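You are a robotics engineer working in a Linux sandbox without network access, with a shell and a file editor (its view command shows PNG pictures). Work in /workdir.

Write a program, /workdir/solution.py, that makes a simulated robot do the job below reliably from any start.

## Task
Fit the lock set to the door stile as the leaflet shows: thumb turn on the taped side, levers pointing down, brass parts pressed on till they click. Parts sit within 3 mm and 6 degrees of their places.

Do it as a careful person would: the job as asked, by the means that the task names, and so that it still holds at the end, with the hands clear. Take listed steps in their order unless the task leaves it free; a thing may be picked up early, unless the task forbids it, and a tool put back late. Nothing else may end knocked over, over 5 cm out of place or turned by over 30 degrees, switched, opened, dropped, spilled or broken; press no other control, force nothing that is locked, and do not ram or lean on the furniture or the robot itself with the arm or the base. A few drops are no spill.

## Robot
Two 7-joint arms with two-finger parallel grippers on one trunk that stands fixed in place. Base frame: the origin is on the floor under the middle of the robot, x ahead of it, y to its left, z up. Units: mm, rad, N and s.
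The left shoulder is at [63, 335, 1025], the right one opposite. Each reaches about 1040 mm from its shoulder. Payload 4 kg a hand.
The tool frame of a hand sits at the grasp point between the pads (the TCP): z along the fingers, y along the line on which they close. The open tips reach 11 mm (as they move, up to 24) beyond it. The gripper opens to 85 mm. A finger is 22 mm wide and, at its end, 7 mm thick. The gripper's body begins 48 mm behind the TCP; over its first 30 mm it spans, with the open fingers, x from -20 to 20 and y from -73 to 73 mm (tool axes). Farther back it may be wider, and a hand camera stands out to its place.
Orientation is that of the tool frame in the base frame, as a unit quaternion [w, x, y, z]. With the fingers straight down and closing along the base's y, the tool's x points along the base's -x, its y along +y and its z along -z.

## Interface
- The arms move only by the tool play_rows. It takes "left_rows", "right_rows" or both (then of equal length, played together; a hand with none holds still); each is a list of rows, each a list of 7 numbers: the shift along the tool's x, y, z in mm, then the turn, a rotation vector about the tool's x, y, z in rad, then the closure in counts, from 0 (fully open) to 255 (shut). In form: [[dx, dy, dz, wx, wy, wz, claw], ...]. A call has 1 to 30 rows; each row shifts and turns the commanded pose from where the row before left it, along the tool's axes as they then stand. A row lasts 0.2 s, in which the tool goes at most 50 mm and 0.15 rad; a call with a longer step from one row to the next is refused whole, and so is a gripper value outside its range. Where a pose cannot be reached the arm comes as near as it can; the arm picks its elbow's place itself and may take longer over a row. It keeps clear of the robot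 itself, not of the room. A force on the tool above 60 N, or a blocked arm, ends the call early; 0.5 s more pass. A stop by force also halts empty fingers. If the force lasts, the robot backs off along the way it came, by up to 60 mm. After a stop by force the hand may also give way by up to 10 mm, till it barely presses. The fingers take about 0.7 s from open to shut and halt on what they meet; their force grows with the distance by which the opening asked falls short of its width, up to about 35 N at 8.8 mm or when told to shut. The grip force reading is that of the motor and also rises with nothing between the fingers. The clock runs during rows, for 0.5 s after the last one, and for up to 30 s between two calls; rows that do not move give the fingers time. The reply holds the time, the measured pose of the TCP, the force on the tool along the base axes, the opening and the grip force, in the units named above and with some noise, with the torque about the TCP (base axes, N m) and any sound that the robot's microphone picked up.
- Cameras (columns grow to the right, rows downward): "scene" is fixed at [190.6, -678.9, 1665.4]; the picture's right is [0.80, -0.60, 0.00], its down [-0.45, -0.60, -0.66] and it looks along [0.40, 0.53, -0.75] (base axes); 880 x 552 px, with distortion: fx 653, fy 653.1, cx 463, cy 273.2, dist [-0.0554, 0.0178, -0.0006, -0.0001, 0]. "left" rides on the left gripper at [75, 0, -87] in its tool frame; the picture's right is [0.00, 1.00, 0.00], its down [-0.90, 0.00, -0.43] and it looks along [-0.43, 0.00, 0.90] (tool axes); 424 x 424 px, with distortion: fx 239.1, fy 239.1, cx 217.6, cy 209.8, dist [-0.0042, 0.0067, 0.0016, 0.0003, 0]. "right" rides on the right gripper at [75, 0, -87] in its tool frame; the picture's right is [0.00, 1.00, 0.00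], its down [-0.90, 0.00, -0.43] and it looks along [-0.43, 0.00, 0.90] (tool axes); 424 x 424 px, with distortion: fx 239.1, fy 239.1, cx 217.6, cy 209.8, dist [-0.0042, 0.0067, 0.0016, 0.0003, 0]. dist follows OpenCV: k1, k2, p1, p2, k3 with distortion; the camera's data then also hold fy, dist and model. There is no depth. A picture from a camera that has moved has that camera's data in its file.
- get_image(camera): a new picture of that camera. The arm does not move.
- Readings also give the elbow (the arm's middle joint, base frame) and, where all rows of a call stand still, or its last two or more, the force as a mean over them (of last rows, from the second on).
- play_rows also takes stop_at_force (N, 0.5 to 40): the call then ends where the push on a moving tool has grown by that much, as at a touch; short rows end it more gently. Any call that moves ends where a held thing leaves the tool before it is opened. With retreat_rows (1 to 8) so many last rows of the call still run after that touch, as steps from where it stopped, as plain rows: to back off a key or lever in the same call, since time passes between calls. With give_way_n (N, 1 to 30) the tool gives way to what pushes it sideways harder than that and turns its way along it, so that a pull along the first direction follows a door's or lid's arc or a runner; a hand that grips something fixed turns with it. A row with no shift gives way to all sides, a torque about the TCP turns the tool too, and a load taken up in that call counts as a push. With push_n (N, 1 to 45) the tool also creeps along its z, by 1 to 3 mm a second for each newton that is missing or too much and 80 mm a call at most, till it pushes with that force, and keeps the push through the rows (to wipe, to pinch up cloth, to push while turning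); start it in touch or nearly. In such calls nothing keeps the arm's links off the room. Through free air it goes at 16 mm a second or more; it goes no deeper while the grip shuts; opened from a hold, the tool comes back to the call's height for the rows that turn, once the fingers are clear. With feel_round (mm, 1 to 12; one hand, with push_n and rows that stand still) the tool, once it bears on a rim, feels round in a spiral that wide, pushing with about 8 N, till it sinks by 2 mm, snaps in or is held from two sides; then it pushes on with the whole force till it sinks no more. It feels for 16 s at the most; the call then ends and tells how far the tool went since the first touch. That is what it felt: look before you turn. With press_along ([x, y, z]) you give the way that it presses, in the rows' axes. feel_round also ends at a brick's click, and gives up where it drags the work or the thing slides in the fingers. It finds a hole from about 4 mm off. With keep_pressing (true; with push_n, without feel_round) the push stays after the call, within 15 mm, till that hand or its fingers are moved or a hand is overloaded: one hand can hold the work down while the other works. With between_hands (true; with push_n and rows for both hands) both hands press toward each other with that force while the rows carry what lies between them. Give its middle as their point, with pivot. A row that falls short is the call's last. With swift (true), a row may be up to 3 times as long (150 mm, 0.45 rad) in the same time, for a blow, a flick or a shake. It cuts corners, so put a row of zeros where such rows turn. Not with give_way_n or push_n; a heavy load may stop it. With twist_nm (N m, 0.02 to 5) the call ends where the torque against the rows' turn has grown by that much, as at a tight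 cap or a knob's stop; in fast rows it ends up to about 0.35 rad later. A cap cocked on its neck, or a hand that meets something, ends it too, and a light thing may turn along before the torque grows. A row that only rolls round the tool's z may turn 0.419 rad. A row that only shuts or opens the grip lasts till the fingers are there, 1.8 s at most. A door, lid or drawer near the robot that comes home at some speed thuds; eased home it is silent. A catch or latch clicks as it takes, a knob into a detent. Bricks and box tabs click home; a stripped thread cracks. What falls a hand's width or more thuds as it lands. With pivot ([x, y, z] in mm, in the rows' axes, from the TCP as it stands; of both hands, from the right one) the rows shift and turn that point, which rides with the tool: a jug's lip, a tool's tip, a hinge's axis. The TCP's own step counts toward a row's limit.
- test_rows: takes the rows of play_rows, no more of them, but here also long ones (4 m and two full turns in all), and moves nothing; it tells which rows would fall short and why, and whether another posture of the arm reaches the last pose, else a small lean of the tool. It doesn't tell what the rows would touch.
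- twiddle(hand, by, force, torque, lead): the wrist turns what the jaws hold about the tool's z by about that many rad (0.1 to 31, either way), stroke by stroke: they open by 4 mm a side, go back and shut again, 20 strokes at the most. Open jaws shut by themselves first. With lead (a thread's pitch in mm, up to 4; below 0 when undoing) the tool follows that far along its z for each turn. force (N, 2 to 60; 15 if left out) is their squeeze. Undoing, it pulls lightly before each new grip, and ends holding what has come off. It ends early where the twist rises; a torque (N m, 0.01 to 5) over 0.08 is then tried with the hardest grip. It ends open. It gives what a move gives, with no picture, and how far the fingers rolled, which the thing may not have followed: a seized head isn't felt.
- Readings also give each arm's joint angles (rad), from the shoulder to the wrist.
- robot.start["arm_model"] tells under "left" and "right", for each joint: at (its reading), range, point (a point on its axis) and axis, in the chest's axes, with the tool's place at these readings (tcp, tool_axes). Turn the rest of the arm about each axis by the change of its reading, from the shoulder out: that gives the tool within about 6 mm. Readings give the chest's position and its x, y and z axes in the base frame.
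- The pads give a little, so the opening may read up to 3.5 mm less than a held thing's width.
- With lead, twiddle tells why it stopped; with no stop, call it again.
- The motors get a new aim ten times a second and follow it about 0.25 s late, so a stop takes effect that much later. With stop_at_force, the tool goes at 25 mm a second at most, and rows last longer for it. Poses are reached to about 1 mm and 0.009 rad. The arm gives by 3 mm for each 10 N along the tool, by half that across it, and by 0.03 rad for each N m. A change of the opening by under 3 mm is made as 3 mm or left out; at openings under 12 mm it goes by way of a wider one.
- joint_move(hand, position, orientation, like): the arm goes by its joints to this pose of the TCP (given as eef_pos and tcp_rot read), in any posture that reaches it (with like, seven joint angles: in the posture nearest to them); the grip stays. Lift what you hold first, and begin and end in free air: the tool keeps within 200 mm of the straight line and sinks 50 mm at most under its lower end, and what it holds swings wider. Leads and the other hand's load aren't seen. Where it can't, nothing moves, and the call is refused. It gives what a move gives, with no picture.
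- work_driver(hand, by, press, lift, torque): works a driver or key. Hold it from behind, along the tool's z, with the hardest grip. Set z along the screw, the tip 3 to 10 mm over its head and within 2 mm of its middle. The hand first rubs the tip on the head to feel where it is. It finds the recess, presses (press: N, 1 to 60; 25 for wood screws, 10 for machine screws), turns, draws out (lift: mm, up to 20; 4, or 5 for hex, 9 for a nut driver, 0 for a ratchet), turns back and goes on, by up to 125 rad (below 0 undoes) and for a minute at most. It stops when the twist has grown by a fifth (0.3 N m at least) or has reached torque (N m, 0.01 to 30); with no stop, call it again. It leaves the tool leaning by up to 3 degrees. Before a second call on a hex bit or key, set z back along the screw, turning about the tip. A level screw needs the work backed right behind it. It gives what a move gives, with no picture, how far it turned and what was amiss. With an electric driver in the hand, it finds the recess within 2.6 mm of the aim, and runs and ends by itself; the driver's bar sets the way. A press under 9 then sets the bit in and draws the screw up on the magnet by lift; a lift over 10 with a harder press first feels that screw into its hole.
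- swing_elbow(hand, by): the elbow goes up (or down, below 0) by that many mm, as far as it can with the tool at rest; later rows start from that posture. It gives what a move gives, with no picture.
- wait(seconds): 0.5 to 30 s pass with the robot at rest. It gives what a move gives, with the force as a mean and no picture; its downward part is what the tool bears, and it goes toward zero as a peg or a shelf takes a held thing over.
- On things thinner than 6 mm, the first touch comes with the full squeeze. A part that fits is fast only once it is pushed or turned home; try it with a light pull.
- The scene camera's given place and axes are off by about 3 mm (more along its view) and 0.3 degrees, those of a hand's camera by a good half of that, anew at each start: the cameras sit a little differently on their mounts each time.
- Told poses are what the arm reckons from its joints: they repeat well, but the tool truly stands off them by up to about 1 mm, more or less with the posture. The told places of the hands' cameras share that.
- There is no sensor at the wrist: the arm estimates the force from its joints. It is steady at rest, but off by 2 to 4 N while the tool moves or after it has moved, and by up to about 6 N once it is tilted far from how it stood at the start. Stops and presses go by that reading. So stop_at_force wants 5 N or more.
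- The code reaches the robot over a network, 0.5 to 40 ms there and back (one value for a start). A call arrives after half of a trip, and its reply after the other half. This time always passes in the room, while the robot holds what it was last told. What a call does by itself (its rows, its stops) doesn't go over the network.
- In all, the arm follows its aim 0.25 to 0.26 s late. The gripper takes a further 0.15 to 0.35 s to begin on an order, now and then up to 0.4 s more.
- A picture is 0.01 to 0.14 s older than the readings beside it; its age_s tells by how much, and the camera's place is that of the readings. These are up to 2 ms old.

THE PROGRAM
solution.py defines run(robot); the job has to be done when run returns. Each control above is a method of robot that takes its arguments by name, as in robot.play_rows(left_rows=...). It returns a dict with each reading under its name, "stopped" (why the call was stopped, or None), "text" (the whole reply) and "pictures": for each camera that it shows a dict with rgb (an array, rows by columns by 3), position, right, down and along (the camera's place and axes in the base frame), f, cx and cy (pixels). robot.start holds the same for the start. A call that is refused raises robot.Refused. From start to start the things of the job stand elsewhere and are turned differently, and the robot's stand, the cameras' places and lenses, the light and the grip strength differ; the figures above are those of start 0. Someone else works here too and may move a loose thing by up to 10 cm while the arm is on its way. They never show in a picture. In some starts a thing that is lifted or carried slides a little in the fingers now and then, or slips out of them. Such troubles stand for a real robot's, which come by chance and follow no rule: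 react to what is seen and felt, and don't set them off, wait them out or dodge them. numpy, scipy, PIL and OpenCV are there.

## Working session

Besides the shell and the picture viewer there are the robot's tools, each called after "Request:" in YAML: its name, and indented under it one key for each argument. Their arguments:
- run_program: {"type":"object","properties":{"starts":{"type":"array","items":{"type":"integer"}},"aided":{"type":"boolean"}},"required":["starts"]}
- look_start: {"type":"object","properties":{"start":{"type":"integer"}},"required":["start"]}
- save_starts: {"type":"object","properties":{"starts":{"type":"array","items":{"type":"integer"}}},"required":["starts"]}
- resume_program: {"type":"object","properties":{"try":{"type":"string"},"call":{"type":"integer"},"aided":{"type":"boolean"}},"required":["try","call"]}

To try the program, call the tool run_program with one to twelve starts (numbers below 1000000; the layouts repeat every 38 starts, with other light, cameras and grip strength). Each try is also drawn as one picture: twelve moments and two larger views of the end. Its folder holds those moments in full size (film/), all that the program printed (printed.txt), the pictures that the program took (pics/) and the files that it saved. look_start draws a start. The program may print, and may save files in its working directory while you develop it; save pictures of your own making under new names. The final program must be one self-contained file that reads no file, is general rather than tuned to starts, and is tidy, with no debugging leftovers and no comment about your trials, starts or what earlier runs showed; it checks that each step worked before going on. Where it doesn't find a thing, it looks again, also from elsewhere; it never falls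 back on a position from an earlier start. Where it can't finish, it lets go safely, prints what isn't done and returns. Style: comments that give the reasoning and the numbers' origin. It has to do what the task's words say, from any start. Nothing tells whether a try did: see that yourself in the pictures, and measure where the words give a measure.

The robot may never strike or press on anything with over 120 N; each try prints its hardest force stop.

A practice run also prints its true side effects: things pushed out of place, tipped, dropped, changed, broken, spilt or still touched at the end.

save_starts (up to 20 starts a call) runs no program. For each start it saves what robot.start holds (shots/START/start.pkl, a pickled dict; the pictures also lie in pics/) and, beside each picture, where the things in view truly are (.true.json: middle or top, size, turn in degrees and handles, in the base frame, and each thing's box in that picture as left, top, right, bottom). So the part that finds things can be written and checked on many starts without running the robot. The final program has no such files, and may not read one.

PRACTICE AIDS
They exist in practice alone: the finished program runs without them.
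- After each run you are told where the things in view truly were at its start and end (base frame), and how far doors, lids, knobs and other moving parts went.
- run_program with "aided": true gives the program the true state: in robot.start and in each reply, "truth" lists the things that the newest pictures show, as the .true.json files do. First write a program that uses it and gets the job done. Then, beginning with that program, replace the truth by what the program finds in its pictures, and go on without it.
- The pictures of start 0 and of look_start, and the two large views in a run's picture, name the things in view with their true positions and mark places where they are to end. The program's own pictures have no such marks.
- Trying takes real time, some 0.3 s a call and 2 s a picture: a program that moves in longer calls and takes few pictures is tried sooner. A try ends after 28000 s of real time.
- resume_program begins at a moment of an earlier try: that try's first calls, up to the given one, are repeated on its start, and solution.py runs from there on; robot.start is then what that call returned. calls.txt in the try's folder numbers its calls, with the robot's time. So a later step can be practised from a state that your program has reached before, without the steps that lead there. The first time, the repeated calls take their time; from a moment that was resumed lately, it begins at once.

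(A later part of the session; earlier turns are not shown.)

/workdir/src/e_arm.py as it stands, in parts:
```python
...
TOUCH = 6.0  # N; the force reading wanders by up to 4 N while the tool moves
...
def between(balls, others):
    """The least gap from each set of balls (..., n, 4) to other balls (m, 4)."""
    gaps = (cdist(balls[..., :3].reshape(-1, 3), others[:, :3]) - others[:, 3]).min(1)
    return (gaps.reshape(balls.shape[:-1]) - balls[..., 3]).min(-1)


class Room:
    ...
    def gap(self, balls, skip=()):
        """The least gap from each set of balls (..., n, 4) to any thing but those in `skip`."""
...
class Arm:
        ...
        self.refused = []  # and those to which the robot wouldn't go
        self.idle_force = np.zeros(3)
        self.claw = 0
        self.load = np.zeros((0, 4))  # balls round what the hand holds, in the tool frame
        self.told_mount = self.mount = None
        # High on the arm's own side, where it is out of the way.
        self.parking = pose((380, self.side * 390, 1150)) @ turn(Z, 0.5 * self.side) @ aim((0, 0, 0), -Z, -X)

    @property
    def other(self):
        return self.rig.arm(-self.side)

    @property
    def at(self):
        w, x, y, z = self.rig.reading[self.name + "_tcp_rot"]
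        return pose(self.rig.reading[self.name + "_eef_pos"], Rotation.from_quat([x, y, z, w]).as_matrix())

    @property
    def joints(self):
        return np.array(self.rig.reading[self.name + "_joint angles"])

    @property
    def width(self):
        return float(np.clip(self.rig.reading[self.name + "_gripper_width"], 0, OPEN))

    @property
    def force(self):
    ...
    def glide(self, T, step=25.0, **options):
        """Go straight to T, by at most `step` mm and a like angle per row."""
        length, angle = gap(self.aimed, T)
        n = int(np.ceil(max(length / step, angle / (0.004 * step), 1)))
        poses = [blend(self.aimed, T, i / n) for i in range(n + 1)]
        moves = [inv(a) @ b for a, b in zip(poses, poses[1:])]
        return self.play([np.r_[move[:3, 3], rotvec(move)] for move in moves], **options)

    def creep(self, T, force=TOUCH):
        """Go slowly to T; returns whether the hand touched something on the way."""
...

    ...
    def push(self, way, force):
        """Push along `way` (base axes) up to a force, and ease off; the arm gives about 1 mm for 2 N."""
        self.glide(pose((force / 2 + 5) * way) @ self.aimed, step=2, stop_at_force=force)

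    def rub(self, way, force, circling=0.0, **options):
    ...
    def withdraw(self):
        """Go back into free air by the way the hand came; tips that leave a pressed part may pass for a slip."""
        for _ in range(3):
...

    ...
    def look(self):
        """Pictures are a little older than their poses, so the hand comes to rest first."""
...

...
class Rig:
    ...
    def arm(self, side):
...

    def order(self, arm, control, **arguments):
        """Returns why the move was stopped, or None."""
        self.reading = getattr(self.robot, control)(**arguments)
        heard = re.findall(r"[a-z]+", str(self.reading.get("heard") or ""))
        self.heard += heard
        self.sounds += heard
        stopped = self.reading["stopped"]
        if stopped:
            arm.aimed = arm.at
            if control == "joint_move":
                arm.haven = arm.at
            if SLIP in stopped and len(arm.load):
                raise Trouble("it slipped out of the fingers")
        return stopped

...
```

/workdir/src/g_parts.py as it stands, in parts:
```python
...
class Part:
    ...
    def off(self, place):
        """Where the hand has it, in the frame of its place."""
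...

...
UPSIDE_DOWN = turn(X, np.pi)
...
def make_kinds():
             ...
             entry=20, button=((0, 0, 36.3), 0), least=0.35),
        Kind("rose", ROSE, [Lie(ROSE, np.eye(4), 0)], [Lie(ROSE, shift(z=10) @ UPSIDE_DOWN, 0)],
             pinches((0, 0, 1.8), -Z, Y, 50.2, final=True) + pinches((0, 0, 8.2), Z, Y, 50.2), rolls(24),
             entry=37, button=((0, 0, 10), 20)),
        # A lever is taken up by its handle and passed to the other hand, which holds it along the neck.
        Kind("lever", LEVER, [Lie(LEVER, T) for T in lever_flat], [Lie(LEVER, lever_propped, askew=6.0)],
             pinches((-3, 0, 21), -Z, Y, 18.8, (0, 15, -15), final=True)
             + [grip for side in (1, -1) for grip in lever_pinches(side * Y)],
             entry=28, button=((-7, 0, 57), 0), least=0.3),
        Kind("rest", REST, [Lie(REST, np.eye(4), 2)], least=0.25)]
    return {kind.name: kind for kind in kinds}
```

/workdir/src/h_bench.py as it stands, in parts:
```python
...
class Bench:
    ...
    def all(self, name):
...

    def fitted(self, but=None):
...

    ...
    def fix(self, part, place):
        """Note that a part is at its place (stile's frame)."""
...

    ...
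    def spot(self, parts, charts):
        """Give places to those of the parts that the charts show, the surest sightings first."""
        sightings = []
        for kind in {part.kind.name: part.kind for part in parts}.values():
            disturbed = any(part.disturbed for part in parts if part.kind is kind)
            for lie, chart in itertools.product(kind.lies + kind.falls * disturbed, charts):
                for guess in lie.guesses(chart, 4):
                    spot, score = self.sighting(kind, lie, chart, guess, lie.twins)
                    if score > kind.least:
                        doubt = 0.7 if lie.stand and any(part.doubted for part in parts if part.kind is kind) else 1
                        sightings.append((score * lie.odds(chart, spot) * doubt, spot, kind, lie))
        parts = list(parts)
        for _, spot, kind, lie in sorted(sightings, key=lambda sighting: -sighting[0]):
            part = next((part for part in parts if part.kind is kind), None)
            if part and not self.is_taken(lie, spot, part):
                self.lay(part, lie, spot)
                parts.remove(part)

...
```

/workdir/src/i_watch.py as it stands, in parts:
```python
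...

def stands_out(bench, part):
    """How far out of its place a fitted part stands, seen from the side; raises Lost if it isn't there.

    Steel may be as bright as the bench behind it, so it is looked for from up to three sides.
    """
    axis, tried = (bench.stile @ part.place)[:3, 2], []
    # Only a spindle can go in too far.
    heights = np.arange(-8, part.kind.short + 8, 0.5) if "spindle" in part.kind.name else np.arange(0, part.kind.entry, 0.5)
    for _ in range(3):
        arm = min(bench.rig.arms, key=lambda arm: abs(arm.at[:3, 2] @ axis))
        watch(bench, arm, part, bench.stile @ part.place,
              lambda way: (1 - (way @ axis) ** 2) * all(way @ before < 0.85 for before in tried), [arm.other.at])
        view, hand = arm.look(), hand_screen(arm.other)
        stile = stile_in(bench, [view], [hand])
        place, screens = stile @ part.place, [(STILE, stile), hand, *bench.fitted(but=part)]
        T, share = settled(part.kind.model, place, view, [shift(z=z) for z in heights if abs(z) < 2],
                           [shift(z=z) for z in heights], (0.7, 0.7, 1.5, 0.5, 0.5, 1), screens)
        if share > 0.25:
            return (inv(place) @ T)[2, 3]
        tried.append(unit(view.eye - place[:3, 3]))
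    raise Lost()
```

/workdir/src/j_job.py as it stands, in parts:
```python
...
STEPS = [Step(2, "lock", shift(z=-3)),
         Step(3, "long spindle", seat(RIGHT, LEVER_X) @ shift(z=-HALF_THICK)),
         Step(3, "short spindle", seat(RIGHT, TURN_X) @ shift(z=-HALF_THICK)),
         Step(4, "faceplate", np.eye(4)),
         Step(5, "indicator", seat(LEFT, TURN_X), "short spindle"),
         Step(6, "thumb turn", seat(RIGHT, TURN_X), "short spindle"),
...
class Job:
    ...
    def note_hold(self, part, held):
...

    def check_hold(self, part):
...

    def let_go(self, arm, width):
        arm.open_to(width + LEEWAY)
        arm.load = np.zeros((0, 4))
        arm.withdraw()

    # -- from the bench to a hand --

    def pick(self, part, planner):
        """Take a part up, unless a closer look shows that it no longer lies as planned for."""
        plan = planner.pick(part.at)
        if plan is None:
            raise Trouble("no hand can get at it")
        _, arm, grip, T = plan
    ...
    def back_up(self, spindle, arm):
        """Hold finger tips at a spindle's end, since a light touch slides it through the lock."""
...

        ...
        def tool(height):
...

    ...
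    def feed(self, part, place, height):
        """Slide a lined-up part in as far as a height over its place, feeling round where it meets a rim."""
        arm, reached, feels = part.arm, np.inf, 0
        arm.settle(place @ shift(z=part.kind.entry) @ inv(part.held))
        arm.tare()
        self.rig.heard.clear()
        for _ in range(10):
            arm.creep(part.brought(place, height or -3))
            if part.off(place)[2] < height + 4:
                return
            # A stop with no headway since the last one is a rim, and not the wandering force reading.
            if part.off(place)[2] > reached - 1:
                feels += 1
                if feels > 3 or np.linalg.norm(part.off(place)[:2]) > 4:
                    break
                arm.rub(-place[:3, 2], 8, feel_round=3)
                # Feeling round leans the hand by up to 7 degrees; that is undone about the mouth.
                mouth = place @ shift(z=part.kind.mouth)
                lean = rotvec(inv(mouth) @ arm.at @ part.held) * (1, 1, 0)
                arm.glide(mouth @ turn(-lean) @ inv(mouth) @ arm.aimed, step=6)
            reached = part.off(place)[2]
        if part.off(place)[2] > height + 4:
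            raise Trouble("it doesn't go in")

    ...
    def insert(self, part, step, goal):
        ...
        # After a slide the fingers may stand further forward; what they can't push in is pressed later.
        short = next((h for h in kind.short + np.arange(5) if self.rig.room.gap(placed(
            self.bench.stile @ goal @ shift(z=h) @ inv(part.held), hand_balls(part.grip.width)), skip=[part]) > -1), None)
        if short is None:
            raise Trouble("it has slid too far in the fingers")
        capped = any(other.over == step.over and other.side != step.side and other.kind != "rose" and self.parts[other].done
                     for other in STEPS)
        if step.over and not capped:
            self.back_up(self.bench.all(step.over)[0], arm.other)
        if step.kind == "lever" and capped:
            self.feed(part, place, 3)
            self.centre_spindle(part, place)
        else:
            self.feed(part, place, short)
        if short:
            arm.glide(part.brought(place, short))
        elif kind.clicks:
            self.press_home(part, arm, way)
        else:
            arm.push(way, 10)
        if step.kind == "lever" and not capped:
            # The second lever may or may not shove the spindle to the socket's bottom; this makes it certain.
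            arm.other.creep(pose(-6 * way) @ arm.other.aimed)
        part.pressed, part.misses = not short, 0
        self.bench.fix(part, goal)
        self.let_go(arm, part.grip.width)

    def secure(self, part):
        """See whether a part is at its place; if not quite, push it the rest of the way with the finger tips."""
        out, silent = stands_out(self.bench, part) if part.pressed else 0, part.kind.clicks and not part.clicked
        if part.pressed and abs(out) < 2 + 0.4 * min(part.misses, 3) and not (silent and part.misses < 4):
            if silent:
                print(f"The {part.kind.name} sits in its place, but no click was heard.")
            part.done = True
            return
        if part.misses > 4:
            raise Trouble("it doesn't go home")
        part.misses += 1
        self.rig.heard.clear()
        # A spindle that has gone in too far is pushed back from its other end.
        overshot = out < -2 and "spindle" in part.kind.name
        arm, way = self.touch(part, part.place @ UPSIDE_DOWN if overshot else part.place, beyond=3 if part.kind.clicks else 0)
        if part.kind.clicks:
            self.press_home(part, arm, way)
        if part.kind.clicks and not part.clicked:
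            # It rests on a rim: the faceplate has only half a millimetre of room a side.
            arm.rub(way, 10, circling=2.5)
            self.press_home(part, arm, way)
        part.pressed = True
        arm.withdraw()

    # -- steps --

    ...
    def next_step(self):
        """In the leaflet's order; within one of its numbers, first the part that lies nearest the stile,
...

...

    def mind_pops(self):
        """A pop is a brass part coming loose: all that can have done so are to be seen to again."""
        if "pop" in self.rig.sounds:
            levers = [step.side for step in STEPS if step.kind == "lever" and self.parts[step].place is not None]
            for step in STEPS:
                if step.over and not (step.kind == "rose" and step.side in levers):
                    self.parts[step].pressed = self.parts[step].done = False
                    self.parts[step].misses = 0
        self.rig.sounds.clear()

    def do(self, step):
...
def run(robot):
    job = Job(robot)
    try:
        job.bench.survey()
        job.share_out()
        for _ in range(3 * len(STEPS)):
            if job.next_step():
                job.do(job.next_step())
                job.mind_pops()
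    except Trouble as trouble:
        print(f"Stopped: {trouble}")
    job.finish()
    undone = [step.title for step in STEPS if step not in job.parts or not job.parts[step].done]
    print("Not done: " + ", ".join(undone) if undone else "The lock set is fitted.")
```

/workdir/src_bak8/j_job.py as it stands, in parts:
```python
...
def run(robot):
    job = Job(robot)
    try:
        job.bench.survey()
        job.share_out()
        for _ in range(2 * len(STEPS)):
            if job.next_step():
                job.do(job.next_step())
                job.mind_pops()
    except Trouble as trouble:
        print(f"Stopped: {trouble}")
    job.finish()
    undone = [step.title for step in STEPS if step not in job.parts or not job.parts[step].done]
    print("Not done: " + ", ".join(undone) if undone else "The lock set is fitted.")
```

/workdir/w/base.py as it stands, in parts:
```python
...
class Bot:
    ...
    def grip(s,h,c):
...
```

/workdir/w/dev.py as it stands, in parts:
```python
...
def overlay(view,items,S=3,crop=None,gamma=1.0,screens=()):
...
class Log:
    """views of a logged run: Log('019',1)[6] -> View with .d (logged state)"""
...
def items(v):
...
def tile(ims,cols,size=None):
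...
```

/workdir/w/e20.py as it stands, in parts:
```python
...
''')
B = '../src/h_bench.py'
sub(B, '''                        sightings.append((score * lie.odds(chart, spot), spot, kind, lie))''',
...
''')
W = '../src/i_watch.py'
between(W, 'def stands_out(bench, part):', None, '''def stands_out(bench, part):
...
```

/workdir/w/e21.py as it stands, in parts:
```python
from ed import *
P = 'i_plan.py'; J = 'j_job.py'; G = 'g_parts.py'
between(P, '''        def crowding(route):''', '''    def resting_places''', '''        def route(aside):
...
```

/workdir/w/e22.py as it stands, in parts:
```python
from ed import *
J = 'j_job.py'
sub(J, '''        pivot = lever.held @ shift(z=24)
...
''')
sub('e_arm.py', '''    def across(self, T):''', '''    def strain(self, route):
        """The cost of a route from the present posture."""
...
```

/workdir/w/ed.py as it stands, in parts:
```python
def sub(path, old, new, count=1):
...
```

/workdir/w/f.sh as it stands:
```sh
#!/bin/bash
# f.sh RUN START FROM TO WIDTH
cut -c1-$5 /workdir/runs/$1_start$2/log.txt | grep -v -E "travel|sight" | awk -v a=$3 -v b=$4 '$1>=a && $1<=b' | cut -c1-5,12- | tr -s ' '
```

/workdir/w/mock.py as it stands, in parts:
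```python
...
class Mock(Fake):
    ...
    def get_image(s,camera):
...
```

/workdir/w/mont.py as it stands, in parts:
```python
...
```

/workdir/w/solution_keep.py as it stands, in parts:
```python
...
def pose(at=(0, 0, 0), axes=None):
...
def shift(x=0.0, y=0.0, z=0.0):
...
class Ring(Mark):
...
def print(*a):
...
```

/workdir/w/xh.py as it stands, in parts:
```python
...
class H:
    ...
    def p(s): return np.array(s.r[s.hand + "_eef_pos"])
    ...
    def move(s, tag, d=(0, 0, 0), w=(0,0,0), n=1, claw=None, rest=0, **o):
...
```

```bash
cd /workdir; sed -n '/^def run/,$p' solution.py; cut -c1-170 runs/048_start526/printed.txt | head -50; sed -n 131,135p src/d_models.py;  w/f.sh 032 526 640 756 170 | grep -v -E "refresh|pick|tare" | head -50
```

```text
def run(robot):
    h = H(robot, "right"); robot.get_image(camera="scene")
    h.move("back", (0, -25, 0), n=10, rest=2)
    h.move("open", claw=163)
    h.move("in", np.array((580.8,-32,861))-h.p(), n=6, rest=2)
    for i in range(3):
        h.move("shut", claw=255)
        h.move("open", claw=163)
        h.move("rest", n=3)
back [580.3 -69.5 858.7] [-0.5, -0.9, -0.8] [-0.12, -0.06, -0.1] 0.0 pop  581,46,863/90,1 581,-13,816/91,92 580,111,818/-180,90
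open [580.3 -69.5 858.7] [-0.4, -0.9, -0.8] [-0.12, -0.06, -0.1] 30.7   581,46,863/90,1 581,-13,816/91,92 580,111,818/-180,90
in [581.  -32.6 861.6] [-1.5, -1.3, 1.5] [-0.63, -0.14, -0.17] 30.7   581,46,863/90,1 581,-13,816/91,92 580,111,818/-180,90
shut [581.  -32.7 861.6] [-1.4, -1.5, 1.6] [-0.63, -0.14, -0.17] 18.8   581,46,863/90,1 581,-13,816/94,92 580,111,818/-180,90
open [581.  -32.7 861.6] [-1.5, -1.4, 1.5] [-0.64, -0.14, -0.18] 31.4   581,46,863/90,1 581,-13,816/94,92 580,111,818/-180,90
rest [581.  -32.7 861.7] [-1.4, -1.4, 1.5] [-0.64, -0.13, -0.17] 31.4   581,46,863/90,1 581,-13,816/94,92 580,111,818/-180,90
shut [581.  -32.8 861.6] [-1.5, -1.5, 1.5] [-0.63, -0.13, -0.17] 18.8   581,46,863/90,1 581,-13,816/93,92 580,111,818/-180,90
open [581.1 -32.8 861.6] [-1.5, -1.4, 1.5] [-0.65, -0.13, -0.18] 31.4   581,46,863/90,1 581,-13,816/94,92 580,111,818/-180,90
rest [581.1 -32.8 861.7] [-1.4, -1.3, 1.4] [-0.64, -0.14, -0.17] 31.4   581,46,863/90,1 581,-13,816/94,92 580,111,818/-180,90
shut [581.1 -32.8 861.6] [-1.5, -1.4, 1.5] [-0.64, -0.14, -0.16] 18.8   581,46,863/90,1 581,-13,816/93,92 580,111,818/-180,90
open [581.1 -32.9 861.6] [-1.4, -1.3, 1.6] [-0.66, -0.13, -0.17] 31.4   581,46,863/90,1 581,-13,816/94,92 580,111,818/-180,90
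rest [581.1 -32.9 861.6] [-1.3, -1.3, 1.5] [-0.65, -0.13, -0.16] 31.4   581,46,863/90,1 581,-13,816/94,92 580,111,818/-180,90
NECK = 48.2  # from the lever's socket to the axis of its handle
LEVER = [Rod((0, 0, 0), (0, 0, 38), 9.4, rims=(0,)), Rod((-11, 0, NECK), (-100, 0, NECK), 9.4, rims=(1,)),
         Rod((0, 0, 36), (-13, 0, NECK + 1), 9.4, drawn=False)]


 645 held_pose pic87 w18.8 off [ 0.5 -1.7 -1.5] [-0.1 0.3 -0.3] [0.8, 0.79] err [ 0.4 1.6 -0.4] tilt 63/63
 648 creep -> False right at [ 450.3 -79.5 1087.2] F[-0.1 0. -1.1] w30.7
 651 grasp -> width 18.8 F[-1.4 -1.8 -0.7] off [0.1 0. 0.7] [0. 0. 0.]
 654 insert right w19 #3
 667 held_pose pic90 w18.8 off [ 0.4 -0. -0.1] [-0. -0. 0.] [0.79, 0.79] err [-0.5 0.5 -1.2] tilt 90/90
 672 held_pose pic92 w18.8 off [ 0.7 -0. -0. ] [0. 0.2 0. ] [0.83, 0.84] err [-0.7 -0.1 -0.8] tilt 90/90
 683 creep -> False [-0.3 -0.1 3. ] [ 0.2 -0.2 -0.1] F[1.4 0. 0.9] w18.8 [('l', 43.0)]
 683 centre_spindle [-0.3 -0.1 3. ] [ 0.2 -0.2 -0.1] F[1.4 0. 0.9] w18.8 [('l', 43.0)]
 696 centre_spindle -> [-0.1 0.9 8.5] [-0.4 -0.3 0.1] F[ 1.8 -1.9 5.3] w19.1 [('l', 37.0)]
 697 # right play_rows snap None
 697 push -> 24 [-0.3 -0.3 -0.8] [ 0. -0.1 0.4] F[ 3.2 -1.2 16.6] w19.1 [('l', 46.0)]
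 699 # right play_rows pop None
 699 do ======== indicator cpu 76
 699 secure 
 716 creep -> False left at [657.7 118.6 865.4] F[-1.8 5.3 1.8] w0.0
 717 push -> 24 left at [657.6 118.7 865.7] F[-1.1 2.3 2.4] w0.0
 718 push -> 38 left at [657.7 118.1 865.7] F[-14.3 34.1 6.9] w0.0
 719 secure 
 724 stands_out pic94 0.0 [0.64, 0.64] ([659.0, 83.0, 863.0], 180.0, 90)
 724 do ======== thumb turn cpu 79
 724 secure 
 735 creep -> False right at [658.1 -32.7 864.5] F[-2.4 -7.5 0.9] w0.0
 736 push -> 24 right at [658. -32.8 864.6] F[-0.4 -2.3 0.6] w0.0
 737 push -> 38 right at [658.8 -33. 865. ] F[-0.6 -4.5 1.8] w0.0
 738 secure 
 741 stands_out pic96 0.5 [0.63, 0.63] ([659.0, 9.0, 863.0], 2.0, 90)
 741 do ======== right lever cpu 80
 741 secure 
 751 creep -> False right at [580.7 -63.4 860. ] F[ 0.3 -3.8 2.9] w0.0
 752 # right play_rows snap None
 752 push -> 24 right at [581.4 -58.5 860.7] F[ -6.6 -23.4 8.6] w0.0
 753 # right play_rows pop None
 753 do ======== indicator cpu 80
 753 secure 
```

```bash
cd /workdir; cat w/xh.py > solution.py; cat >> solution.py <<'E'
def run(robot):
    h = H(robot, "left"); robot.get_image(camera="scene")
    h.move("pull", (0, 11, 0), n=6, rest=2)
    h.move("in", (0, -7, 0), n=4, rest=2)
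    h.move("in", (0, -8, 0), n=8, stop_at_force=10)
    h.move("in", (0, -8, 0), n=8, stop_at_force=10)
    h.move("rest", n=2)
    h.move("open", claw=163)
    h.move("back", (0, 50, 0), n=6, rest=2)
    h.move("shut", claw=255)
    h.move("up", (581.3-h.p()[0], 0, 868-h.p()[2]), n=3, rest=2)
    h.move("touch", (0, -25, 0), n=8, stop_at_force=10)
    h.move("push", (0, -17, 0), n=9, stop_at_force=26)
    h.move("back", (0, 25, 0), n=9, rest=3)
    h.move("rest", n=5)
E
```

```text
(no output)
```

Request:
resume_program:
  try: "032_start534"
  call: 840
  aided: true

```text
start 534: the program ran to its end; ended at 1299 s after 14 calls; force stops 0; side effects: none; picture: runs/049_start534/film.png
truly, at the start (base frame, mm): mortise lock middle [733.0, 217.0, 799.0], turned -101.0 degrees; long spindle middle [504.0, -424.0, 764.0], turned -112.0 degrees; short spindle middle [448.0, -401.0, 763.0], turned -112.0 degrees; lock faceplate middle [559.0, -446.0, 761.0], turned -22.0 degrees; lever rose middle [586.0, 210.0, 745.0], turned 59.0 degrees; lever rose middle [640.0, -174.0, 745.0], turned -175.0 degrees; red indicator middle [474.0, 366.0, 750.0], turned -160.0 degrees; thumb turn middle [420.0, -286.0, 758.0], turned -97.0 degrees; door lever middle [586.0, 44.0, 749.0], turned 150.0 degrees; door lever middle [526.0, -187.0, 749.0], turned -147.0 degrees
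truly, at the end (base frame, mm): mortise lock middle [620.0, -50.0, 887.0], turned -90.0 degrees; long spindle middle [581.0, -54.0, 863.0], turned 90.0 degrees; lock faceplate middle [620.0, -50.0, 919.0], turned -90.0 degrees; lever rose middle [581.0, -23.0, 863.0], turned -180.0 degrees; lever rose middle [581.0, -77.0, 863.0], turned -180.0 degrees; red indicator middle [659.0, -17.0, 863.0], turned -180.0 degrees; thumb turn middle [659.0, -91.0, 863.0], turned 15.0 degrees; door lever middle [581.0, -111.0, 818.0], turned 179.0 degrees; door lever middle [635.0, 83.0, 749.0], turned -97.0 degrees; lock holder middle [733.0, 217.0, 760.0], turned -101.0 degrees
pull [582.8  38.5 861.1] [-1.8, -2.5, -0.1] [0.22, -0.01, 0.01] 18.8 pop  581,-111,818/179,90 583,22,818/-5,90
in [582.6  32.  860.9] [-2.2, -1.4, -0.2] [0.27, 0.15, 0.19] 18.8   581,-111,818/179,90 583,15,817/-6,90
in [581.9  28.5 861.1] [-3.8, 0.4, -1.3] [0.13, 0.05, 0.24] 18.8  stopped in row 8 (le 581,-111,818/179,90 582,12,817/-2,90
in [581.9  28.5 861. ] [-3.7, 0.1, -0.4] [0.27, 0.09, 0.18] 18.8  stopped in row 7 (le 581,-111,818/179,90 582,12,817/-3,90
rest [581.9  28.5 861.1] [-4.0, 0.2, -0.3] [0.27, 0.08, 0.23] 18.8   581,-111,818/179,90 582,12,817/-2,90
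open [583.2  28.2 861. ] [-1.7, -1.3, -0.7] [0.16, 0.0, 0.26] 30.4 thud  581,-111,818/179,90 629,85,753/-95,97
back [583.   78.2 861.1] [-0.3, -2.8, 0.2] [0.46, -0.13, 0.16] 30.4   581,-111,818/179,90 635,83,749/-97,90
shut [583.   78.2 861.1] [-0.2, -3.0, 0.1] [0.46, -0.13, 0.15] 0.0   581,-111,818/179,90 635,83,749/-97,90
up [580.8  78.  868.2] [0.0, -3.3, -1.8] [0.02, 0.03, 0.07] 0.0   581,-111,818/179,90 635,83,749/-97,90
touch [580.9  53.6 867.8] [-0.9, -1.5, -0.7] [0.21, 0.08, 0.21] 0.0   581,-111,818/179,90 635,83,749/-97,90
push [580.2  36.2 868.2] [-1.4, -1.1, -0.3] [0.18, 0.03, 0.33] 0.0   581,-111,818/179,90 635,83,749/-97,90
back [580.8  61.9 868.7] [-1.1, -2.7, 0.9] [0.44, -0.05, 0.35] 0.0   581,-111,818/179,90 635,83,749/-97,90
rest [580.8  61.9 868.6] [-1.1, -2.8, 0.3] [0.37, -0.05, 0.35] 0.0   581,-111,818/179,90 635,83,749/-97,90
```

```bash
cd /workdir; for r in 034_start534 035_start534 037_start534 038_start534 040_start515 041_start534 042_start515 046_start534; do echo "== $r"; sed -E "s/\('long s', |\('door l', //g; s/\.0,/,/g; s/None//g; s/581,-111,818(\/179,90)?//; s/\[581, -111, 818.0\], 90\),//" runs/$r/printed.txt | tr -s ' ' | awk '{print} /pop|thud/{c++; if(c==2) exit}' | cut -c1-150 | head -14; done
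```

```text
== 034_start534
rest [581.8 27.5 861.1] [-4, -0.4, 1.3] [0.59, -0.07, 0.36] 18.8 582,11,818
pull [581.7 27.5 861.1] [-2.6, -3.5, 1.5] [0.63, -0.05, 0.34] 18.8 582,11,818
pull [581.8 27.5 861.1] [-2.9, -4.6, 1.3] [0.61, -0.06, 0.35] 18.8 582,11,818
pull [581.7 27.5 861.1] [-1.5, -7.3, 1.4] [0.63, -0.06, 0.37] 18.8 582,11,818
pull [581.7 27.5 861.1] [-1.3, -7.2, 1.5] [0.64, -0.06, 0.34] 18.8 582,11,818
pull [581.7 27.5 861.1] [0.3, -10, 1.5] [0.65, -0.04, 0.34] 18.8 582,11,818
pull [581.7 27.5 861.1] [-0.2, -11.2, 1.4] [0.64, -0.06, 0.39] 18.8 582,11,818
pull [581.7 27.5 861.1] [1.2, -14, 1.5] [0.68, -0.05, 0.41] 18.8 582,11,818
pull [581.7 27.5 861.1] [1.1, -15, 1.3] [0.64, -0.05, 0.41] 18.8 582,11,818
pull [581.7 27.5 861.1] [2.3, -17.7, 1.3] [0.66, -0.05, 0.44] 18.8 582,11,818
pull [581.7 27.5 861.1] [2.2, -18.9, 1.4] [0.68, -0.06, 0.43] 18.8 582,11,818
pull [582.5 39.1 861.3] [-0.7, -2.8, -0.4] [0.32, 0.1, 0.0] 18.8 pop 583,23,818
rest [582.5 39.1 861.2] [-0.6, -2.8, -0.7] [0.27, 0.1, 0.0] 18.8 583,23,818
push [582.6 38. 861. ] [-0.6, -1.6, -0.8] [0.19, 0.14, -0.12] 18.8 583,21,817
== 035_start534
rest [581.8 27.5 861.1] [-4, -0.4, 1.3] [0.59, -0.07, 0.36] 18.8 582,11,818
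open 9.0 [581.8 27.5 861.1] [-3.8, -0.5, 1.4] [0.61, -0.06, 0.33] 18.8 582,11,818
32.3
open 12.2 [581.8 27.5 861.1] [-3.9, -0.5, 1.5] [0.62, -0.07, 0.34] 18.8 582,11,818
32.2
open 15.4 [581.8 27.5 861.1] [-4, -0.6, 1.5] [0.58, -0.05, 0.38] 18.8 582,11,818
19.4
open 18.6 [582.7 28.1 861.3] [-1.3, -1.4, -0.2] [0.38, -0.03, 0.27] 18.4 pop 660,80,749
0.0
open 21.8 [582.7 28.1 861.3] [-1.6, -1.4, -0.3] [0.37, -0.04, 0.3] 21.2 660,80,749
0.0
open 25.0 [582.7 28.1 861.3] [-1.7, -1.2, -0.2] [0.37, -0.04, 0.31] 25.2 660,80,749
0.2
open 31.0 [582.7 28.1 861.3] [-1.6, -1.5, -0.2] [0.38, -0.03, 0.3] 31.2 660,80,749
== 037_start534
in [582.5 30.9 860.9] [-1.7, -2, -0.7] [0.23, 0.15, 0.15] 18.8 583,14,817
open 16.0 [582.3 30.9 860.7] [-1.5, -2.2, -0.9] [0.19, 0.16, 0.14] 18.8 583,14,817
19.7
open 16.5 [582.3 30.9 861.2] [-1.3, -2.3, -0.4] [0.26, 0.15, 0.16] 18.8 583,14,817
19.5
open 17.0 [582.3 30.8 860.6] [-1.2, -2.4, -0.7] [0.22, 0.15, 0.17] 18.8 583,14,817
19.3
open 17.4 [582.4 30.8 860.8] [-0.6, -2.2, -1.1] [0.2, 0.07, 0.12] 18.8 583,13,817
18.9
open 17.7 [582.4 30.8 860.9] [-0.8, -1.9, -1.3] [0.19, 0.11, 0.1] 18.8 583,13,817
18.1
open 18.0 [582.7 30.8 861.2] [-1.7, -3.4, -0.5] [0.29, 0.02, 0.27] 17.6 623,74,750
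0.1
out [582.5 91.2 861. ] [-1.1, -3.7, 0.1] [0.28, -0.11, 0.27] 0.0 624,74,749
== 038_start534
out [582.7 101.2 861.1] [-1.7, -3.4, -0.1] [0.36, -0.11, 0.23] 18.8 583,85,817
open [582.7 101.2 861.2] [-0.4, -3, -0.5] [0.3, 0.02, 0.05] 31.2 581,-50,863 558,38,753
rest [582.7 101.2 861. ] [-0.6, -2.9, -0.6] [0.29, 0.01, 0.06] 31.2 581,-50,863 569,39,749
== 040_start515
rest [530.3 32. 862.5] [-1.5, -0.5, -0.2] [0.57, 0.06, 0.7] 18.7 531,-54,863 530,-111,818 530,15,819
open [529.9 31.3 863.4] [-1.7, -3.4, 0.9] [0.42, -0.01, 0.51] 31.3 531,-53,863 530,-111,818 578,69,749
rest [529.8 31.3 863.5] [-1.8, -3.2, 0.8] [0.39, -0.02, 0.54] 31.3 531,-53,863 530,-111,818 578,69,749
rest [529.8 31.3 863.5] [-1.7, -3.2, 1.1] [0.43, -0.01, 0.51] 31.3 531,-53,863 530,-111,818 578,69,749
== 041_start534
dn [581.8 27.5 861.1] [-3.9, -0.6, 1.5] [0.74, -0.13, 0.33] 18.8 582,11,818
 -0.004
dn [581.8 27.5 860.8] [-4.1, -0.9, 1.2] [0.52, -0.01, 0.23] 18.8 582,11,818
 -0.019
dn [581.7 27.5 860.6] [-3.7, -1.2, 1.0] [0.52, 0.07, 0.17] 18.8 582,11,818
 -0.025
dn [581.8 27.3 860.5] [-4.8, -1.4, 1.2] [0.55, -0.05, 0.4] 18.8 582,11,818
 -0.030
dn [581.8 27.2 860.2] [-3.9, -0.6, 0.3] [0.45, 0.03, 0.31] 18.8 582,11,818
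 -0.045
dn [581.8 27.2 860. ] [-3.5, -0.7, 0.4] [0.56, 0.04, 0.18] 18.8 582,11,818
 -0.056
dn [581.5 27.1 859.9] [-3, -0.3, 2.2] [0.6, -0.02, 0.16] 18.8 582,11,818
 -0.063
== 042_start515
push [531.1 28.8 862. ] [-7.1, 19.4, -1.9] [0.08, 0.05, 0.49] 18.7 531,-54,863 530,-111,818 531,12,819
ease [530.8 29.2 862. ] [-2.4, 4.2, -3.5] [0.13, 0.1, 0.62] 18.7 531,-54,863 530,-111,818 530,12,819
dn [530.7 29.2 861.9] [-1, 3.2, -2.7] [0.39, 0.08, 0.51] 18.7 531,-54,863 530,-111,818 530,12,819
 -0.005
dn [530.6 29.2 861.8] [0, 3.6, -3.4] [0.46, 0.12, 0.38] 18.7 531,-54,863 530,-111,818 530,12,819
 -0.011
dn [530.6 29.1 861.5] [-0.1, 3.2, -3.7] [0.38, 0.12, 0.47] 18.7 531,-54,863 530,-111,818 530,12,819
 -0.022
dn [530.6 29.1 861. ] [0.3, 3.4, -1.8] [0.41, 0.12, 0.42] 18.7 531,-54,863 530,-111,818 530,12,818
 -0.030
dn [530.6 29.1 860.8] [0.8, 3.4, -1.7] [0.4, 0.11, 0.32] 18.7 531,-54,863 530,-111,818 530,12,818
 -0.038
dn [530.6 29. 860.5] [-1.1, 1.8, -0.3] [0.54, 0.05, 0.56] 18.7 531,-54,863 530,-111,818 530,12,818
 -0.057
== 046_start534
rest [581.8 27.5 861.1] [-3.6, -0.6, 1.5] [0.63, -0.05, 0.3] 18.8 582,11,818/0,90
open [583.2 27.7 861.5] [-1.6, -1.7, 0.5] [0.25, -0.02, 0.37] 30.4 pop 600,92,769/-95,155
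1.2999999999999545
rest [583.1 27.7 861.4] [-1.6, -1.9, 0.3] [0.24, -0.03, 0.37] 30.4 581,-51,863/90,0 632,83,749/-101,90
```

```bash
cd /workdir; w/f.sh 032 526 560 622 170 | grep -v -E "refresh|pick|tare" | head -30; echo; w/f.sh 032 529 120 290 190 | grep -E "PRINT|====|refresh|find|creep|pick ->" | head -40; grep -h "^ *[0-9]* *[0-9]* *#.*force" runs/032_start527/log.txt | grep -v "as was asked" | cut -c1-220
```

```text
 561 creep -> False left at [ 443.7 -39.1 1057.9] F[-0.8 1.6 4.6] w30.4
 566 grasp -> width 18.8 F[ 0.1 0. -0.8] off [-0.4 0. 0.4] [ 0. -0.2 0. ]
 569 insert left w19 #3
 582 held_pose pic80 w18.8 off [ 1.4 -0.1 1.3] [-0. -0.7 0. ] [0.59, 0.6] err [-1.7 0.7 -2.5] tilt 90/89
 587 held_pose pic82 w18.8 off [ 3.6 -0.1 -0.8] [-0. -0.6 0. ] [0.66, 0.66] err [-3.5 0.4 -0.8] tilt 90/90
 587 back_up 
 596 creep -> False right at [582.4 -29.7 864.8] F[ 1.2 -0.9 0.3] w0.0
 608 creep -> True [ 0.2 -0.1 14.6] [-0.3 -0.1 -0.1] F[ 1.2 -0.1 2.2] w18.8 [('l', 47.0)]
 609 creep -> True [ 0. 0.1 12.5] [-0.3 -0.1 -0.1] F[ 0.7 -0.1 2.1] w18.8 [('l', 45.0)]
 610 creep -> True [ 0.4 0.2 10.3] [-0.2 -0.2 -0.1] F[1. 0.4 1.8] w18.8 [('l', 43.0)]
 611 creep -> True [ 0.2 -0. 8. ] [-0.3 -0.1 -0.1] F[ 0.2 -0. 1.6] w18.8 [('l', 40.0)]
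 612 creep -> True [0.2 0.5 6. ] [-0. -0.1 -0.1] F[0.8 0.2 1.7] w18.8 [('l', 38.0)]
 613 creep -> True [ 0.1 -0.5 4.1] [0. 0.2 0.1] F[0.7 0.3 1.8] w18.8 [('l', 36.0)]
 614 creep -> True [-0.3 -0.3 2.3] [0. 0.2 0.1] F[0.9 1.1 1.4] w18.8 [('l', 34.0)]
 615 push -> 24 [ 0.4 0.3 -1.9] [0.4 0.1 0.1] F[ 2.9 -8.2 23.5] w18.8 [('l', 31.0)]
 616 # left play_rows snap None
 616 push -> 38 [ -0.1 -0.1 -19.8] [0.7 0.6 0.2] F[ 3.9 -12.6 33.5] w18.8 [('l', 31.0)]
 617 creep -> True right at [584.5 -47.1 865.7] F[ 0.2 0.4 -0.2] w0.0
 619 secure 

 121 refresh -> ('pic23', (array([ 612.4, -445.3, 740.4]), 70), [([612.0, -444.0, 763.0], -110.0, 0)])
 123 creep -> False right at [ 626.5 -407. 781.8] F[-1.6 0.7 -2.1] w17.6
 128 pick -> right w6 #0
 152 creep -> False [-0. 0.4 13.3] [ 0. -0. -0.] F[ 0.5 -0.8 -0.7] w5.9 [('s', -111.0)]
 169 creep -> False right at [ 659.2 -162.6 866.4] F[ 0.9 0.6 -1.3] w0.0
 179 do ======== long spindle cpu 64
 179 pick -> 1.9 right #4 z[-0.1 -0.3 -0.9]
 186 refresh -> ('pic31', (array([ 668.8, -466. , 740.1]), 70), [([669.0, -465.0, 764.0], -110.0, 0)])
 190 refresh -> ('pic32', (array([ 669.2, -465.8, 740.3]), 70), [([669.0, -465.0, 764.0], -110.0, 0)])
 192 creep -> False right at [ 686.1 -418.2 787.2] F[-0.9 -3.2 1. ] w20.5
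 197 pick -> right w8 #4
 225 creep -> True [ 0.8 -0.2 80.8] [ 0. -0.2 0. ] F[-0.1 0.4 0. ] w8.1 [('l', -183.0), ('s', -100.0)]
 226 creep -> True [ 0.6 -0. 80.8] [-0.1 0.1 0.1] F[-0.7 0.1 -0.3] w8.1 [('l', -183.0), ('s', -100.0)]
 229 creep -> True [ 0.6 -1.4 79. ] [-0.1 0.2 0.5] F[ 2.6 -0.5 2.6] w8.1 [('s', -100.0)]
 232 creep -> True [-0.6 -3.1 67.3] [-0.2 0.3 2.2] F[ 0.5 -1.5 0.7] w8.1 [('s', -100.0)]
 233 creep -> True [ 0.2 -2.9 67.1] [-0.2 0.3 2.2] F[ 0.2 -2.1 0.8] w8.1 [('s', -100.0)]
 236 creep -> False [-2.3 -5.9 5.2] [-0.2 -0.2 3.2] F[ 0.9 -0.6 1.9] w8.1 [('s', -100.0)]
 248 creep -> False right at [ 581.6 -177.3 863.9] F[-0.1 -1.4 -0.5] w0.0
 263 find [ 582.1 -100. 863.4]
 270 find -> (array([ 532.5, -176.9]), 1, [([533.0, -177.0, 744.0], 55.0, 180)])
 270 pick -> 1.9 right #4 z[ 0.2 0.3 -0.9]
 273 refresh -> ('pic43', (array([ 533.6, -176.9, 743.1]), 54), [([533.0, -177.0, 744.0], 55.0, 180)])
 277 refresh -> ('pic44', (array([ 533.7, -176.4, 742.1]), 54), [([533.0, -177.0, 744.0], 55.0, 180)])
 279 creep -> False right at [ 505.1 -215.5 772.9] F[-1.5 0.1 1.9] w20.5
 282 PRINT long spindle: the fingers shut to 0 mm, not to 8
 284 pick -> 0.9 right #0 z[ 0.3 0.3 -0.9]
 288 refresh -> ('pic45', (array([ 529.2, -176. , 747.6]), 53), [([530.0, -175.0, 744.0], 53.0, 180)])
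 456   699    # right play_rows None stopped in row 12 (right hand): the force on the tool passed its limit at 62 N (the readings are from after the stop); the commanded pose is now the measured one
```

```bash
cd /workdir/w; python - <<'E'
from dev import *
lg=Log('032',524); ims=[]
for i in (77,78,79,81,80,82):
    v=lg[i]; im=overlay(v,[],S=2); cv2.putText(im,f'{i}',(10,40),0,1.3,(255,0,255),3); ims.append(im)
tile(ims,3,520)
E
cd ..; w/f.sh 032 527 440 460 170 | head -12
```

```text
 440 creep -> False left at [581.8 -21.6 864.5] F[ 1. 0.4 -0.2] w0.0
 453 tare -> [ 2. -5.2 -0.6] [ 0.2 0. 37. ] [ 0.1 -0.2 -0. ] F[0. 0. 0.] w50.3 [('l', -101.0), ('s', -100.0)]
 454 creep -> False [-0.6 -0.2 0.9] [-0.1 -0.1 0. ] F[ 1.6 -0.7 4.7] w50.3 [('l', -101.0), ('s', -100.0)]
 455 push -> 24 [-0.8 -0.4 -1.2] [ 0.1 0.2 -0. ] F[ 4.1 4.1 25.3] w50.3 [('l', -101.0), ('s', -100.0)]
 456 # right play_rows None stopped in row 12 (right hand): the force on the tool passed its limit at 62 N (the readings are from after the stop); the commanded 
 456 push -> 38 [-0.6 -0.5 -1. ] [-0. 0.3 -0.1] F[ 1.4 -0.7 1.5] w50.3 [('l', -101.0), ('s', -100.0)]
 458 secure 
```

View /workdir/w/m.png

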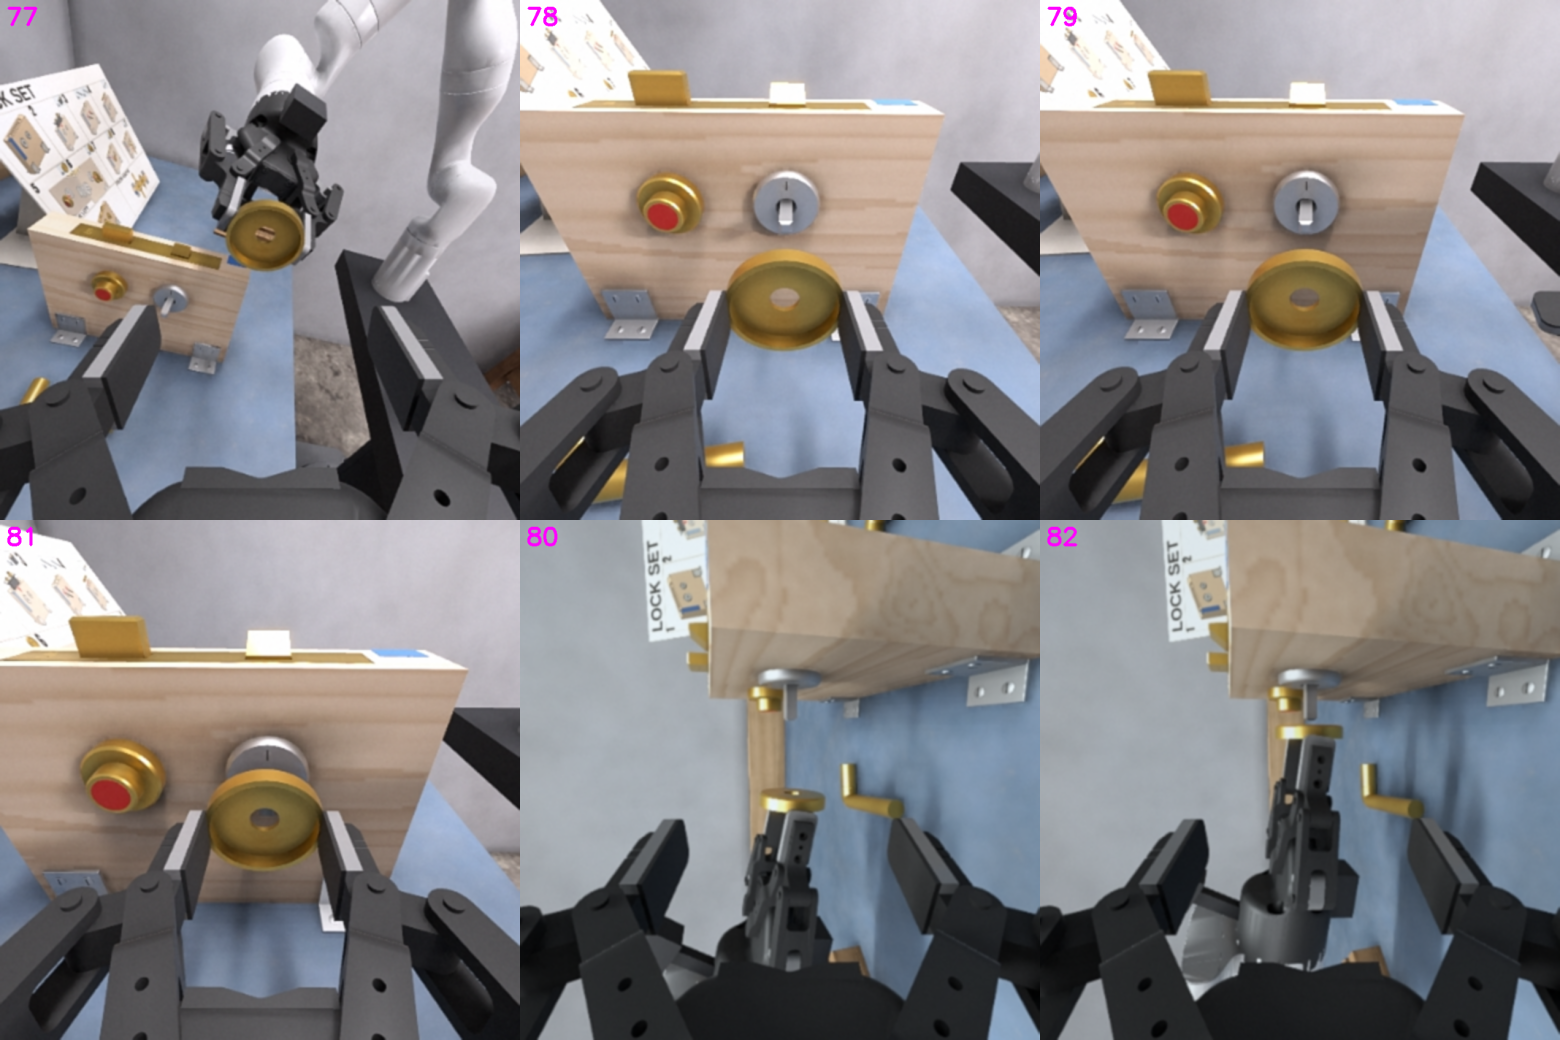

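```bash
cd /workdir; cp -r src src_bak9; cd w; cat > e10.py <<'E'
from ed import *
# --- rose: which way round
sub('g_parts.py','''    @property
    def spot(self):
        return self.at @ inv(self.lie.T)
''','''    @property
    def spot(self):
        return self.at @ inv(self.lie.T)

    @property
    def lies(self):
        """How it may lie.  From above a rose looks alike either way up, so that is left for the hand to find out."""
        if self.kind.name == "rose":
            return [self.lie or self.kind.lies[0]]
        return self.kind.lies + self.kind.falls * self.disturbed
''')
sub('h_bench.py','''            disturbed = any(part.disturbed for part in parts if part.kind is kind)
            for lie, chart in itertools.product(kind.lies + kind.falls * disturbed, charts):
''','''            lies = dict.fromkeys(lie for part in parts if part.kind is kind for lie in part.lies)
            for lie, chart in itertools.product(lies, charts):
''')
sub('i_watch.py','''def stands_out(bench, part):''','''def is_flipped(view, at):
    """Whether a rose `at` a pose is the other way round: its hole is in the 2 mm face, which a slanting view shows."""
    rim = fit(ROSE[:1], at, [view], (2, 1, 2, 1, 3, 1), reach=6)[0]
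    face, back = (fit([Ring((0, 0, z), Z, 6.3)], rim, [view], (0.7, 0.7, 0.7, 0.1, 0.1, 0.1), reach=3)[1] for z in (9, 1))
    return back > face


def stands_out(bench, part):''')
sub('j_job.py','''        arm.withdraw()
        self.check_hold(part)

    def hand_over''','''        arm.withdraw()
        self.check_hold(part)
        if part.kind.name == "rose" and part.disturbed and is_flipped(arm.look(), arm.at @ part.held):
            flipped = part.held @ shift(z=10) @ UPSIDE_DOWN
            part.grip, like = min(itertools.product(part.kind.grips, part.kind.turns),
                                  key=lambda pair: gap(flipped @ pair[1] @ pair[0].T, np.eye(4))[1])
            self.note_hold(part, flipped @ like)

    def hand_over''')
# --- both hands give way at a stop
sub('e_arm.py','''            arm.aimed = arm.at
            if control''','''            arm.aimed = arm.at
            if gap(arm.other.aimed, arm.other.at)[0] > 1.5:  # an idle hand that is pressed on gives way too
                arm.other.aimed = arm.other.at
            if control''')
sub('e_arm.py','''        self.glide(pose((force / 2 + 5) * way) @ self.aimed, step=2, stop_at_force=force)
''','''        more = float(np.clip(force - (self.idle_force - self.force) @ way, TOUCH, force))
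        self.glide(pose((more / 2 + 5) * way) @ self.aimed, step=2, stop_at_force=more)
''')
sub('j_job.py','''        arm, reached, feels = part.arm, np.inf, 0
''','''        arm, reached, feels, post = part.arm, np.inf, 0, part.arm.other.aimed
''')
sub('j_job.py','''            # A stop with no headway since the last one is a rim, and not the wandering force reading.
            if part.off(place)[2] > reached - 1:
                feels += 1
                if feels > 3 or np.linalg.norm(part.off(place)[:2]) > 4:
                    break
''','''            # A second stop at one place is a rim, and not the wandering force reading.  A hand that
            # backs the spindle gives way by 2 mm at each stop; that is no headway, and is taken back.
            if part.off(place)[2] > reached - 3:
                feels += 1
                if feels > 3 or np.linalg.norm(part.off(place)[:2]) > 5:
                    break
                given = gap(arm.other.aimed, post)[0]
                if given > 1:
                    arm.glide(pose(given * place[:3, 2]) @ arm.aimed)
                    arm.other.glide(post, step=2)
''')
sub('j_job.py','''            self.back_up(self.bench.all(step.over)[0], arm.other)
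        if step.kind''','''            self.back_up(self.bench.all(step.over)[0], arm.other)
        post = arm.other.aimed
        if step.kind''')
sub('j_job.py','''            arm.other.creep(pose(-6 * way) @ arm.other.aimed)
        part.pressed, part.misses = not short, 0
        self.bench.fix(part, goal)
        self.let_go(arm, part.grip.width)
''','''            arm.other.creep(pose(-6 * way) @ post, 10)
        part.pressed, part.misses = not short, 0
        self.bench.fix(part, goal)
        self.let_go(arm, part.grip.width)
        part.clicked |= "snap" in self.rig.heard
''')
sub('j_job.py','''        out, silent = stands_out(self.bench, part) if part.pressed else 0, part.kind.clicks and not part.clicked
        if part.pressed and abs(out) < 2 + 0.4 * min(part.misses, 3) and not (silent and part.misses < 4):
            if silent:
                print(f"The {part.kind.name} sits in its place, but no click was heard.")
            part.done = True
''','''        out = stands_out(self.bench, part) if part.pressed or part.clicked else 0
        silent = part.kind.clicks and not part.clicked
        if part.pressed and abs(out) < 2 + 0.4 * min(part.misses, 3) and not (silent and part.misses < 4):
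            part.done = True
''')
sub('j_job.py','''        part.pressed = True
        arm.withdraw()
''','''        part.pressed = True
        arm.withdraw()
        part.clicked |= "snap" in self.rig.heard
''')
between('j_job.py','    def mind_pops','    def do(','''    def mind_pops(self, spindle):
        """A pop is a brass part coming loose: all that can have done so at that spindle are to be seen to again."""
        if "pop" in self.rig.sounds:
            levers = [step.side for step in STEPS if step.kind == "lever" and self.parts[step].place is not None]
            for step in STEPS:
                if spindle and step.over == spindle and not (step.kind == "rose" and step.side in levers):
                    self.parts[step].pressed = self.parts[step].done = False
                    self.parts[step].misses = 0
        self.rig.sounds.clear()

''')
sub('j_job.py','''        for _ in range(3 * len(STEPS)):
            if job.next_step():
                job.do(job.next_step())
                job.mind_pops()
''','''        for _ in range(2 * len(STEPS)):
            step = job.next_step()
            if step:
                job.do(step)
                job.mind_pops(step.over)
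''')
sub('j_job.py','''    undone = [step.title for step in STEPS if step not in job.parts or not job.parts[step].done]
    print("Not done: " + ", ".join(undone) if undone else "The lock set is fitted.")''','''    undone = [step.title for step in STEPS if step not in job.parts or not job.parts[step].done]
    undone += [f"{step.title} (no click was heard)" for step, part in job.parts.items()
               if part.done and part.kind.clicks and not part.clicked]
    print("Not done: " + ", ".join(undone) if undone else "The lock set is fitted.")''')
sub('g_parts.py','button=((-7, 0, 57), 0)','button=((-2, 0, 57), 0)')
E
cat ed.py; python e10.py; grep -n "def mind_pops" -A14 ../src/j_job.py | tail -6
cat > fl.py <<'E'
from dev import *
import glob
res=[]
for f in sorted(glob.glob('/workdir/runs/0[23][2-8]_*/views.pkl')):
    run,st=f.split('/')[-2].split('_start')
    if run not in ('028','032'): continue
    lg=Log(run,st)
    for i,d in enumerate(lg.d):
        for n,at,held,place in d['parts']:
            if n=='rose' and held is not None and d['file']:
                v=lg[i]; at=v.tool@held
                rim = fit(ROSE[:1], at, [v], (2, 1, 2, 1, 3, 1), reach=6)[0]
                s=[round(fit([Ring((0, 0, z), Z, 6.3)], rim, [v], (0.7, 0.7, 0.7, 0.1, 0.1, 0.1), reach=3)[1],2) for z in (9, 1)]
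                res.append((round(s[0]-s[1],2),st,i,s))
res.sort(); print(len(res)); print(res[:14]); print(res[len(res)//2])
E
python fl.py
```

```text
def sub(path, old, new, count=1):
    path='/workdir/src/'+path if '/' not in path else path
    s=open(path).read(); assert old in s,(path,old[:60]); open(path,'w').write(s.replace(old,new,count))
def between(path, a, b, new):
    path='/workdir/src/'+path if '/' not in path else path
    s=open(path).read(); i=s.index(a); j=s.index(b,i) if b else len(s); open(path,'w').write(s[:i]+new+s[j:])
371-
372-    def do(self, step):
373-        part = self.parts[step]
374-        planner, troubles = Planner(self.bench, part, step.place), []
375-        for _ in range(40):
376-            try:
115
[(-0.47, '524', 78, [0.07, 0.54]), (-0.4, '524', 81, [0.11, 0.51]), (-0.35, '524', 79, [0.06, 0.41]), (0.15, '516', 63, [0.51, 0.36]), (0.15, '516', 64, [0.51, 0.36]), (0.15, '516', 66, [0.59, 0.44]), (0.15, '525', 72, [0.16, 0.01]), (0.17, '521', 74, [0.39, 0.22]), (0.17, '526', 59, [0.62, 0.45]), (0.17, '529', 104, [0.5, 0.33]), (0.18, '526', 60, [0.62, 0.44]), (0.19, '522', 71, [0.21, 0.02]), (0.2, '529', 103, [0.52, 0.32]), (0.21, '534', 67, [0.21, 0.0])]
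(0.31, '515', 65, [0.36, 0.05])
```

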